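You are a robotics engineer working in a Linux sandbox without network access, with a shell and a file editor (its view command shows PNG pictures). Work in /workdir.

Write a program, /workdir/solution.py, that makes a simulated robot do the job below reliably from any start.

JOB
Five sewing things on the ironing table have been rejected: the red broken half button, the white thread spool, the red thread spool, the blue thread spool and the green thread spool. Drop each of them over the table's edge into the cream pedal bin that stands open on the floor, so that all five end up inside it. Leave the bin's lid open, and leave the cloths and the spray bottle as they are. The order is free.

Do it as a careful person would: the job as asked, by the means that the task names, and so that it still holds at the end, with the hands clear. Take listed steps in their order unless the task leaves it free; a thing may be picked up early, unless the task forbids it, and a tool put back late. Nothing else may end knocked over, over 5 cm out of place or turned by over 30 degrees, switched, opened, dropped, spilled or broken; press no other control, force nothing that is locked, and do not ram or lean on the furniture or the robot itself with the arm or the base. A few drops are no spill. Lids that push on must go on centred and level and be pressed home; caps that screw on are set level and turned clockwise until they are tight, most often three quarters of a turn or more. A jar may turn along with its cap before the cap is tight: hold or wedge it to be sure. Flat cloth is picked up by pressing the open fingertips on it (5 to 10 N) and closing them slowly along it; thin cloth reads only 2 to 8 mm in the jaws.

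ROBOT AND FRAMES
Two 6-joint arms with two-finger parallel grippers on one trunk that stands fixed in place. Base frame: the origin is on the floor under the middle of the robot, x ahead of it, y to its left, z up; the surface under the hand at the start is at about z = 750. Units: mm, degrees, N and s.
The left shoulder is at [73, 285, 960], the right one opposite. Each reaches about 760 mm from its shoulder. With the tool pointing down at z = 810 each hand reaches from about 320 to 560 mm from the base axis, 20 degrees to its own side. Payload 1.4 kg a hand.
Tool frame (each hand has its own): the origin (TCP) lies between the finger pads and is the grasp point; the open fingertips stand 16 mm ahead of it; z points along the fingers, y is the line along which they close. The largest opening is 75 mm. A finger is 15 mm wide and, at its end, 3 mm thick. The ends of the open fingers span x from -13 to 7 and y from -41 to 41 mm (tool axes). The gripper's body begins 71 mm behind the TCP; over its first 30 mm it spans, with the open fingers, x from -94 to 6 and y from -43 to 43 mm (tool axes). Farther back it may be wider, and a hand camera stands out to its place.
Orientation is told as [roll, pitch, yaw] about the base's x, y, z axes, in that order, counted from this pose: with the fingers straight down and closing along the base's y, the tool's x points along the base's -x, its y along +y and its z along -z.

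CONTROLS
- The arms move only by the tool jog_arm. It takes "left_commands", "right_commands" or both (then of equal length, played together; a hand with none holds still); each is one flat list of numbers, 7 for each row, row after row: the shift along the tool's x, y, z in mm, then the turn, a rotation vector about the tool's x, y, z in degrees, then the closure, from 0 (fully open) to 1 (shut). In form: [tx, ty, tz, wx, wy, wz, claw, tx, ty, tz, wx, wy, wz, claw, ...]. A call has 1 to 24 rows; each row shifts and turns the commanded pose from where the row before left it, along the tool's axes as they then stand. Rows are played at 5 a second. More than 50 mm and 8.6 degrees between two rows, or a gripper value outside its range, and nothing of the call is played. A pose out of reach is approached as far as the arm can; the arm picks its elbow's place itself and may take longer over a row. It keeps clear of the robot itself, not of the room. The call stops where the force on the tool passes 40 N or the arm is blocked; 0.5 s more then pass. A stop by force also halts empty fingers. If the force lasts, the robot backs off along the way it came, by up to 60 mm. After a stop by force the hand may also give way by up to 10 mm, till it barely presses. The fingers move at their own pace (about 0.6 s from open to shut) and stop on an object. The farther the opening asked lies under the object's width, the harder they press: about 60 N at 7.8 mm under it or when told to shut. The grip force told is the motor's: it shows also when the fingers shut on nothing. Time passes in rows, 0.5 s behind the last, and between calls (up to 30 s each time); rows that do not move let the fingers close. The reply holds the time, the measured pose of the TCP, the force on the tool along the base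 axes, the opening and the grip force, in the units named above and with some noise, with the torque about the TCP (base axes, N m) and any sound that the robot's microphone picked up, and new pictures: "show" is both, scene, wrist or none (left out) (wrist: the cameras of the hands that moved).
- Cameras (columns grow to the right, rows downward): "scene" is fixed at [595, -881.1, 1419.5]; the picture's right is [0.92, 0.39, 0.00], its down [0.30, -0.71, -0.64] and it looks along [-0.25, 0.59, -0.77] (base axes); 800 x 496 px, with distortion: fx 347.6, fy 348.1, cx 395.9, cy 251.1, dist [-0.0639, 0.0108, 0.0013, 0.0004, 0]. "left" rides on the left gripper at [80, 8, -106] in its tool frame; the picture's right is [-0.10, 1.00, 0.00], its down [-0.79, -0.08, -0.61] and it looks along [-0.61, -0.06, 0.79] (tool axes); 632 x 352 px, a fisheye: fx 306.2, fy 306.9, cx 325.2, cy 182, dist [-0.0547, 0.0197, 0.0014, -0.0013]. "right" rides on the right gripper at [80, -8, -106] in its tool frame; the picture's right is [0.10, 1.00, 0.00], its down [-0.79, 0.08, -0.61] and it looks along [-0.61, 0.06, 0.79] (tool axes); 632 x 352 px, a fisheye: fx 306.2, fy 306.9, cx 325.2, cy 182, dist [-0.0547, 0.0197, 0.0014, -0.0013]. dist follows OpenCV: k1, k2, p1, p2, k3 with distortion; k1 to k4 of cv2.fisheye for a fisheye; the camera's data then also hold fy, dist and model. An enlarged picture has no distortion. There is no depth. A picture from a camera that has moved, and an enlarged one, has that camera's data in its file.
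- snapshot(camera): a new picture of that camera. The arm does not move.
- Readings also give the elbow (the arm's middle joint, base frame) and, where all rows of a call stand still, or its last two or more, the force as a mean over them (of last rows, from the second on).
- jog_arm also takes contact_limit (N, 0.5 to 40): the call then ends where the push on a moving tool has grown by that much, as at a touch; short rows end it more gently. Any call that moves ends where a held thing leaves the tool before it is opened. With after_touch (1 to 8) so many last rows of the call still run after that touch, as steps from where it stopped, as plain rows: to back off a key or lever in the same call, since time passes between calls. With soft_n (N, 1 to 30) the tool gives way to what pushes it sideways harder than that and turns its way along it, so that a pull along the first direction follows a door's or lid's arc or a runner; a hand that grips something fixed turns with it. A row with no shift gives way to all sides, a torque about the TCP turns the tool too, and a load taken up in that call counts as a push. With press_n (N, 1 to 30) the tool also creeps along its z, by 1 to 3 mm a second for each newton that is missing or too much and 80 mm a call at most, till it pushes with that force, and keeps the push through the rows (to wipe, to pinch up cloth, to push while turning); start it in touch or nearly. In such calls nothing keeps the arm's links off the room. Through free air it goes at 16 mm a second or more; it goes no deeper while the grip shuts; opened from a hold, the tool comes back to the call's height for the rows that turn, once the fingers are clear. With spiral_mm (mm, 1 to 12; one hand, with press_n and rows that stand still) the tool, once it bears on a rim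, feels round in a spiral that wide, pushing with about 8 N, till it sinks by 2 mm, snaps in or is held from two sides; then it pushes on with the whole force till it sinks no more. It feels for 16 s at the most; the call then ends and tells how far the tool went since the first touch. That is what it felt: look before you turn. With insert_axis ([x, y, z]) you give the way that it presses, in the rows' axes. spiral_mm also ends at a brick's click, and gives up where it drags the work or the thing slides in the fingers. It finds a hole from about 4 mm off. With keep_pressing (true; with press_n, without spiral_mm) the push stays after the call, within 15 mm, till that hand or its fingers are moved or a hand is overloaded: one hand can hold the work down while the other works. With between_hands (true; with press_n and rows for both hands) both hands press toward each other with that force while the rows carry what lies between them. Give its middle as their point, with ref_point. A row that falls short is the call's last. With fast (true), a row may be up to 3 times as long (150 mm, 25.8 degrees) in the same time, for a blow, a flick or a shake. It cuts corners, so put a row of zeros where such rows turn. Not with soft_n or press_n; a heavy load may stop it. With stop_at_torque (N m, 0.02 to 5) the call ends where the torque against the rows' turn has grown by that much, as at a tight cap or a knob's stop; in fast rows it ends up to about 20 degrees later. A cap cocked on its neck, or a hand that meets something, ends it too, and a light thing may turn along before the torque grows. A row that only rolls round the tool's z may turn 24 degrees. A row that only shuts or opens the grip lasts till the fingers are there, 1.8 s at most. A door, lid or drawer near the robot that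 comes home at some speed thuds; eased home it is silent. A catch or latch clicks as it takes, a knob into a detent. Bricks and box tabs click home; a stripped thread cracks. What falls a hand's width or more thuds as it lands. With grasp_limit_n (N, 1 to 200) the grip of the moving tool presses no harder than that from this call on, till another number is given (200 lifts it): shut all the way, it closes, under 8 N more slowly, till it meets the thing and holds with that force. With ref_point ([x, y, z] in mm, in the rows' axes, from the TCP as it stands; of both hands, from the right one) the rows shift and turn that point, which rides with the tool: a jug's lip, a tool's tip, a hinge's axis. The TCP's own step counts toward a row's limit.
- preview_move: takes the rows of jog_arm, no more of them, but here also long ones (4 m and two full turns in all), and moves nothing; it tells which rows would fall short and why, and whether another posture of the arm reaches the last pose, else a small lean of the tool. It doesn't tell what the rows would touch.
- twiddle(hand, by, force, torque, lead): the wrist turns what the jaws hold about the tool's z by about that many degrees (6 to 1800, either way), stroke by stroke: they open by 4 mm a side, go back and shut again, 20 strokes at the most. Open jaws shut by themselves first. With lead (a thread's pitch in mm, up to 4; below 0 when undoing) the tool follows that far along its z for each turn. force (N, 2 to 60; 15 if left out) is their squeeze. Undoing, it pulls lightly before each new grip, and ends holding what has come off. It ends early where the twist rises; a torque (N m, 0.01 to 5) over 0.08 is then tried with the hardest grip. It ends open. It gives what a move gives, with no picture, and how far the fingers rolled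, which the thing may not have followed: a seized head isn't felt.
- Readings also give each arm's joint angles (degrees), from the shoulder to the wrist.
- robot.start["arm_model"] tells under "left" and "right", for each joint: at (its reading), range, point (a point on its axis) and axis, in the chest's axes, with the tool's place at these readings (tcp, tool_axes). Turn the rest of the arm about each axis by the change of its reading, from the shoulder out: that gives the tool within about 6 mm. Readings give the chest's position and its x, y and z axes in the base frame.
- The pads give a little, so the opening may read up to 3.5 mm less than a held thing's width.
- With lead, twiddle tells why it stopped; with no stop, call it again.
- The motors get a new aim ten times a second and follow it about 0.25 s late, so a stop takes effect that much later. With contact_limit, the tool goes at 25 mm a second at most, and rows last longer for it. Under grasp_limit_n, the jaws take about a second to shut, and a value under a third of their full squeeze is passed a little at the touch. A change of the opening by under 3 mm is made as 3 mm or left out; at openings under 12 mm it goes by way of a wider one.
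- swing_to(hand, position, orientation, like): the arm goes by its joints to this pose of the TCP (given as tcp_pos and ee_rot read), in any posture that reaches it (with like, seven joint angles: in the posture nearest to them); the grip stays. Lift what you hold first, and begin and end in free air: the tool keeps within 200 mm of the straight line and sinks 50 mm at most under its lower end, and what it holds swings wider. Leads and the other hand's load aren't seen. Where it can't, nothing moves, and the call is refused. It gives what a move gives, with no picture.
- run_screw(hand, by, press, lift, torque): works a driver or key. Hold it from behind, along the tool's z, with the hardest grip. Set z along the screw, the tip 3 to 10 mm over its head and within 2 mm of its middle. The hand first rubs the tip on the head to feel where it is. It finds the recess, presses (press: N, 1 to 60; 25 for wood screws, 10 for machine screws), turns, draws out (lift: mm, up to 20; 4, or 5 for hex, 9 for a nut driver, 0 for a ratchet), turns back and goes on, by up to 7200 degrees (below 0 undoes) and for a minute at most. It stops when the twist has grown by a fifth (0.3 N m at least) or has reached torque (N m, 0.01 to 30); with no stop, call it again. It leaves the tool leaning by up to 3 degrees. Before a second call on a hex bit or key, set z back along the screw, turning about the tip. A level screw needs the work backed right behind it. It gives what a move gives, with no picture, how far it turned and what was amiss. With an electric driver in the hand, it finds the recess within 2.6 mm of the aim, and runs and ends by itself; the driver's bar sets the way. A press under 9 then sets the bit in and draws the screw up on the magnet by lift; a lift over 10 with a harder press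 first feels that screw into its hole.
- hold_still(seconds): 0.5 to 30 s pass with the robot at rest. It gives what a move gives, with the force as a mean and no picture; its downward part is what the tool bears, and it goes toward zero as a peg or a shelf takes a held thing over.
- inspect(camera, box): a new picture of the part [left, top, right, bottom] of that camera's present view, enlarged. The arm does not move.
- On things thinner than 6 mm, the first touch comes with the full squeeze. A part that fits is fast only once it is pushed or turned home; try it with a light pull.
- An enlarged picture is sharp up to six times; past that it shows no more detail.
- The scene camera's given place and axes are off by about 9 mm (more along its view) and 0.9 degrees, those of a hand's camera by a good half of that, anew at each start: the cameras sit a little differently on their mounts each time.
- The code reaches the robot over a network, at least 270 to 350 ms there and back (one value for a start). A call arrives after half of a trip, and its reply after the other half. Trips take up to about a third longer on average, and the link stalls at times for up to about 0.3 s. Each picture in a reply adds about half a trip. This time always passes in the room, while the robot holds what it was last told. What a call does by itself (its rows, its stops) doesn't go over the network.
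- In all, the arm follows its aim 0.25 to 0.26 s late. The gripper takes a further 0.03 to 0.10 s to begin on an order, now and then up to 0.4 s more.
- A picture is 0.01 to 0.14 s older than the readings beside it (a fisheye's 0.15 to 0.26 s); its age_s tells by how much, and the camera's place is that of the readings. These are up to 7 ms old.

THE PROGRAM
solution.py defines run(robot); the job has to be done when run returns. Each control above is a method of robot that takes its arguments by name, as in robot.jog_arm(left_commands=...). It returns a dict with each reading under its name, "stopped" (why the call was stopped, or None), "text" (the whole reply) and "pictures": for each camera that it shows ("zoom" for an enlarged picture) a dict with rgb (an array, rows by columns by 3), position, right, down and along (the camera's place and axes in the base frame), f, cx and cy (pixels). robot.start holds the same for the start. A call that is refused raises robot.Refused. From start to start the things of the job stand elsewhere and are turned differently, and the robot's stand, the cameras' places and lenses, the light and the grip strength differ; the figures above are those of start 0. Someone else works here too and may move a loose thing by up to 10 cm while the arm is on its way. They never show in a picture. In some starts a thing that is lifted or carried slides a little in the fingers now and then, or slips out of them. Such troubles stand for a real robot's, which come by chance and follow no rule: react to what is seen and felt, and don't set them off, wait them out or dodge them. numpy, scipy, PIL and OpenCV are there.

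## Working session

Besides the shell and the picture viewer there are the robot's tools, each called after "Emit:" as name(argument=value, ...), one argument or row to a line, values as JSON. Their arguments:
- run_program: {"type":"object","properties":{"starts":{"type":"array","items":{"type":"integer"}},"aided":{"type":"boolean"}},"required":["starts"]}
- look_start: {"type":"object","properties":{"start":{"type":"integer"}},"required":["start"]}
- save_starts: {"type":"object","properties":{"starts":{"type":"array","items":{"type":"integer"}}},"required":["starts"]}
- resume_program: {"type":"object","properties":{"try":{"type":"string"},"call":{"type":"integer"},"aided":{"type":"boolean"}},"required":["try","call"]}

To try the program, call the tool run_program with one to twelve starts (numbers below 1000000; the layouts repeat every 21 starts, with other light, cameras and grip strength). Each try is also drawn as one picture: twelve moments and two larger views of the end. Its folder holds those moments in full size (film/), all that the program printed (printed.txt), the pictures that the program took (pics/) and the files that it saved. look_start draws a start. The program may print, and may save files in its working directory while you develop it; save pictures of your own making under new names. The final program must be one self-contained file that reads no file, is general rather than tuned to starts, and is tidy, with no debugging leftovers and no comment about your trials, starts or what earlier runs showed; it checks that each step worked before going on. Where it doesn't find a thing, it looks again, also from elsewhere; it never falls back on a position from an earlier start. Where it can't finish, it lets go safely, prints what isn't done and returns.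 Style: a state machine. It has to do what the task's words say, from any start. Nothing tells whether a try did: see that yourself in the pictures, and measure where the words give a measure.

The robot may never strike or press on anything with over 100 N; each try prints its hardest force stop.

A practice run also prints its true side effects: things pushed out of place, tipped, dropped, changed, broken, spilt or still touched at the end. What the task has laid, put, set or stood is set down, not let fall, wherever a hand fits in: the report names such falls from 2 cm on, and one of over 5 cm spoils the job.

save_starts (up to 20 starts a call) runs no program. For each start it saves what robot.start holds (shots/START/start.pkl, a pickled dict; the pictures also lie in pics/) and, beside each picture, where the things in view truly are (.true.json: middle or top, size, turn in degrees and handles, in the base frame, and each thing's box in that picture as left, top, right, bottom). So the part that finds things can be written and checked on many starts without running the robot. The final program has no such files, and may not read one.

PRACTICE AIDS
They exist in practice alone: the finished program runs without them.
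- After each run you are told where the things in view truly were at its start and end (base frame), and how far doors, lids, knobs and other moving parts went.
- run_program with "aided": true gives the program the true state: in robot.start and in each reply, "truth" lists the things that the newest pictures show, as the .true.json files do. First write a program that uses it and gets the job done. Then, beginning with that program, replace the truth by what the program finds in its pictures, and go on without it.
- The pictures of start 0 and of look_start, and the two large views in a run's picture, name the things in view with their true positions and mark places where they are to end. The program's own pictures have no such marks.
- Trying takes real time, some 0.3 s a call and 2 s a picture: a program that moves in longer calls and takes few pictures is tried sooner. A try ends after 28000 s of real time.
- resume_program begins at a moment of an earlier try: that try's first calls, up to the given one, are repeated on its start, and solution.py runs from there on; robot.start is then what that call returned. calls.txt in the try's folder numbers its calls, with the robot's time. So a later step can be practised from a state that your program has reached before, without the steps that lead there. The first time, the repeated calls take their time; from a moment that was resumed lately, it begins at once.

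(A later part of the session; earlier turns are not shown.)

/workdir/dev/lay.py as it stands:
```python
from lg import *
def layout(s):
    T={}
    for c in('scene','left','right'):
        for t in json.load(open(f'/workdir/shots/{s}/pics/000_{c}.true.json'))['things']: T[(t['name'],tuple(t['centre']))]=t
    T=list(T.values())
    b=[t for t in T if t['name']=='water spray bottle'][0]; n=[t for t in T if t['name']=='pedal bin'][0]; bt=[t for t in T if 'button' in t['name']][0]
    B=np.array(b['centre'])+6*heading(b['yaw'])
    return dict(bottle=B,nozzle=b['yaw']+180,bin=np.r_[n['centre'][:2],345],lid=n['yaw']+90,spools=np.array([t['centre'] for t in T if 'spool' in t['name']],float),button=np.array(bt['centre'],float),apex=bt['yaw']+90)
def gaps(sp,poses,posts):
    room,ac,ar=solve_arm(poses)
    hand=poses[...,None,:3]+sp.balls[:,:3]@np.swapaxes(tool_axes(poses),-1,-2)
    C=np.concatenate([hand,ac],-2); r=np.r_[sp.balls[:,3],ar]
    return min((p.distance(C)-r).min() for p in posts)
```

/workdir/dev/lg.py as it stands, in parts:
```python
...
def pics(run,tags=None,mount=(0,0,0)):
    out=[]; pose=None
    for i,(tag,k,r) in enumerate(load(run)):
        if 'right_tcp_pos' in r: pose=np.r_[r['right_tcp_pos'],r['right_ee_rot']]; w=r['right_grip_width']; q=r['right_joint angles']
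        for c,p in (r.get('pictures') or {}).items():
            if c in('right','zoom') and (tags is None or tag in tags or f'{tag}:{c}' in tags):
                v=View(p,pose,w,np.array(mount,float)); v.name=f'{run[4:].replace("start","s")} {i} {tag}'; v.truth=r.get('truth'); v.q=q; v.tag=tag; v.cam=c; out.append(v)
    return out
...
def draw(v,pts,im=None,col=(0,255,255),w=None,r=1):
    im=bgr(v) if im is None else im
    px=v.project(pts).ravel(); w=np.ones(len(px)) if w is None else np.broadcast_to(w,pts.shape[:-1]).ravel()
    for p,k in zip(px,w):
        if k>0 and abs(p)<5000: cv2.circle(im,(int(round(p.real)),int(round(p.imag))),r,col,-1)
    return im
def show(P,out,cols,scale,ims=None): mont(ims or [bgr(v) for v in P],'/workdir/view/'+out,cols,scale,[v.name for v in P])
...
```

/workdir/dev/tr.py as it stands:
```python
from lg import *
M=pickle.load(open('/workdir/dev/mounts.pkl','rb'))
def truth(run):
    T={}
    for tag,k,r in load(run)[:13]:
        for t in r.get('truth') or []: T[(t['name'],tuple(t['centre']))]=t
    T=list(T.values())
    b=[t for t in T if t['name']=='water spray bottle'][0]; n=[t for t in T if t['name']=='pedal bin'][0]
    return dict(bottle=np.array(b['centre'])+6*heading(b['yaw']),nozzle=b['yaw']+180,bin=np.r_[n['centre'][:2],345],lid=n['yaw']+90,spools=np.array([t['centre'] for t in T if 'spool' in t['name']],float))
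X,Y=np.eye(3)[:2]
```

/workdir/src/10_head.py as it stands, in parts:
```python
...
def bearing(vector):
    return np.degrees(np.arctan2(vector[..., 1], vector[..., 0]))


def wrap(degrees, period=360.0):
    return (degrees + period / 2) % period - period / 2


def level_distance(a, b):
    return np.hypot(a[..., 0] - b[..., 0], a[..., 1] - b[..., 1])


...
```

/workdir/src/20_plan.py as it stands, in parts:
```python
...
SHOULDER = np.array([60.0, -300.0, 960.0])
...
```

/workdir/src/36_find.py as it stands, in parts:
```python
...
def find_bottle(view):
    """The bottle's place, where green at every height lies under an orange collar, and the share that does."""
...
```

```bash
cd /workdir/dev; cat > v4.py <<'E'
from tr import *
P=[];ims=[]
for run in('006_start9','006_start14','007_start22'):
  T=truth(run); print(T['bottle'])
  for v in pics(run,['survey'],M[run])[:3]:
    b,sc=find_bottle(v); v.name+=' %.2f %s'%(sc,(b-T['bottle'])[:2].round()); P.append(v); ims.append(draw(v,np.array([np.r_[b[:2],z] for z in range(750,976,8)])))
show(P,'a.png',3,0.8,ims)
E
python v4.py; python - <<'E'
import sys; sys.path.insert(0,'/workdir/dev')
from lay import *
for s in range(21):
    T=layout(s); b=T['bottle']; print(s,'bottle r%d sw%d'%(level_distance(b,SHOULDER),bearing(b-SHOULDER)),'near',int(level_distance(T['spools'],b).min()),int(level_distance(T['button'],b)),'| bin r%d sw%d'%(level_distance(T['bin'],SHOULDER),bearing(T['bin']-SHOULDER)),'to bottle %d %d'%(bearing(b-T['bin']),level_distance(b,T['bin'])),'inward',int(wrap(T['nozzle']+90)),'lid',int(wrap(T['lid'])))
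E
```

```text
[ 349.8 -440.8  862. ]
[ 384.8 -476.8  862. ]
0 bottle r341 sw-18 near 225 279 | bin r365 sw-50 to bottle 62 197 inward 45 lid -154
1 bottle r386 sw-21 near 149 281 | bin r385 sw-63 to bottle 47 279 inward 45 lid -38
2 bottle r386 sw-21 near 136 276 | bin r391 sw-55 to bottle 52 229 inward 45 lid -8
3 bottle r326 sw-6 near 153 334 | bin r295 sw-36 to bottle 58 167 inward 45 lid 9
4 bottle r409 sw-14 near 116 299 | bin r380 sw-35 to bottle 53 146 inward 45 lid -50
5 bottle r341 sw-18 near 157 388 | bin r383 sw-54 to bottle 63 232 inward 45 lid 133
6 bottle r386 sw-21 near 152 400 | bin r382 sw-54 to bottle 51 219 inward 45 lid -127
7 bottle r369 sw-28 near 103 386 | bin r428 sw-59 to bottle 60 220 inward 45 lid 148
8 bottle r341 sw-18 near 178 255 | bin r387 sw-52 to bottle 66 219 inward 45 lid 125
9 bottle r322 sw-25 near 87 291 | bin r352 sw-55 to bottle 58 174 inward 45 lid -122
10 bottle r341 sw-18 near 181 349 | bin r358 sw-52 to bottle 59 208 inward 45 lid 35
11 bottle r341 sw-18 near 132 286 | bin r322 sw-47 to bottle 51 171 inward 45 lid 160
12 bottle r322 sw-25 near 145 425 | bin r384 sw-63 to bottle 60 233 inward 45 lid 67
13 bottle r366 sw-11 near 153 288 | bin r356 sw-45 to bottle 59 213 inward 45 lid -136
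14 bottle r369 sw-28 near 98 253 | bin r382 sw-48 to bottle 56 132 inward 45 lid 121
15 bottle r386 sw-21 near 122 208 | bin r408 sw-56 to bottle 55 243 inward 45 lid 59
16 bottle r366 sw-11 near 160 250 | bin r341 sw-52 to bottle 52 248 inward 45 lid 0
17 bottle r341 sw-18 near 162 441 | bin r372 sw-49 to bottle 64 198 inward 45 lid -6
18 bottle r341 sw-18 near 213 310 | bin r344 sw-49 to bottle 57 184 inward 45 lid -165
19 bottle r532 sw20 near 162 354 | bin r524 sw4 to bottle 99 142 inward 90 lid -13
20 bottle r341 sw-18 near 188 226 | bin r388 sw-55 to bottle 64 237 inward 45 lid -131Traceback (most recent call last):
  File "/workdir/dev/v4.py", line 5, in <module>
    for v in pics(run,['survey'],M[run])[:3]:
                                 ~^^^^^
KeyError: '006_start14'
```

View /workdir/view/a.png

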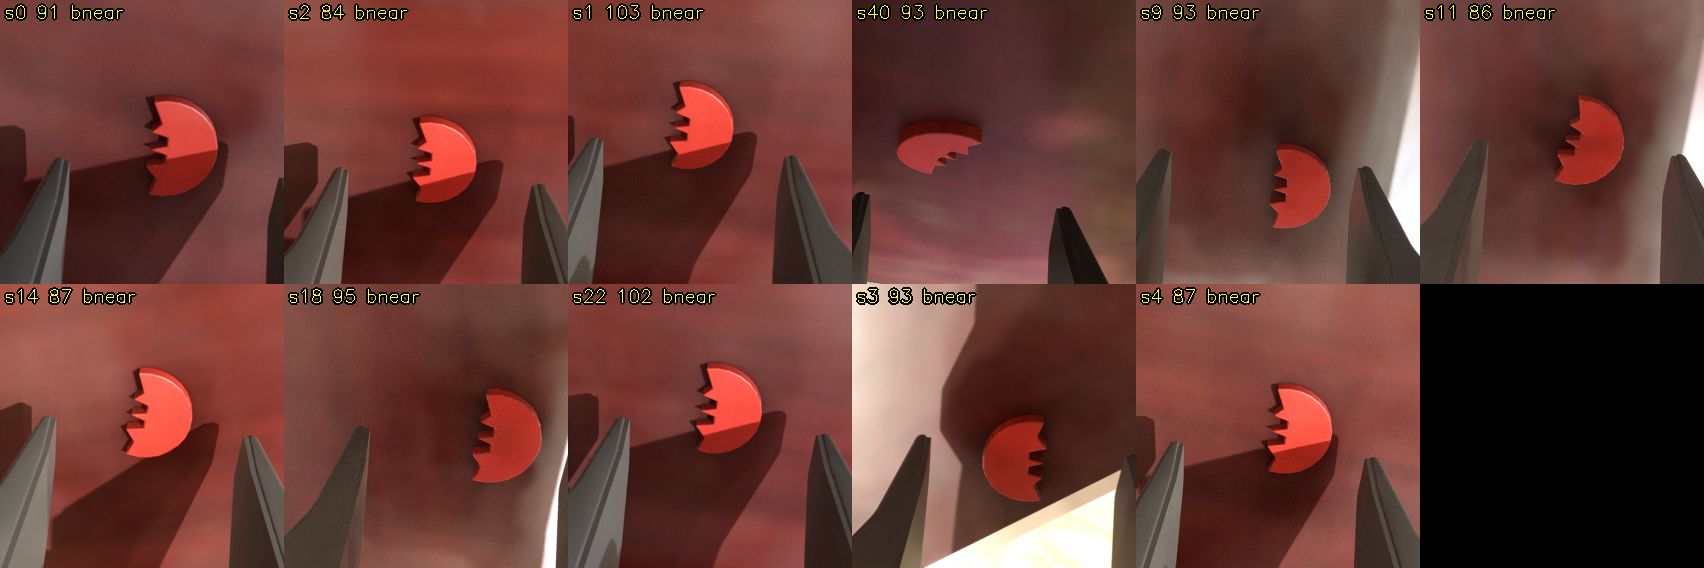

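```bash
cd /workdir/dev; sed -i 's/006_start14/007_start14/' v4.py; python v4.py
```

```text
[ 349.8 -440.8  862. ]
[ 384.8 -476.8  862. ]
[ 419.8 -440.8  862. ]
```

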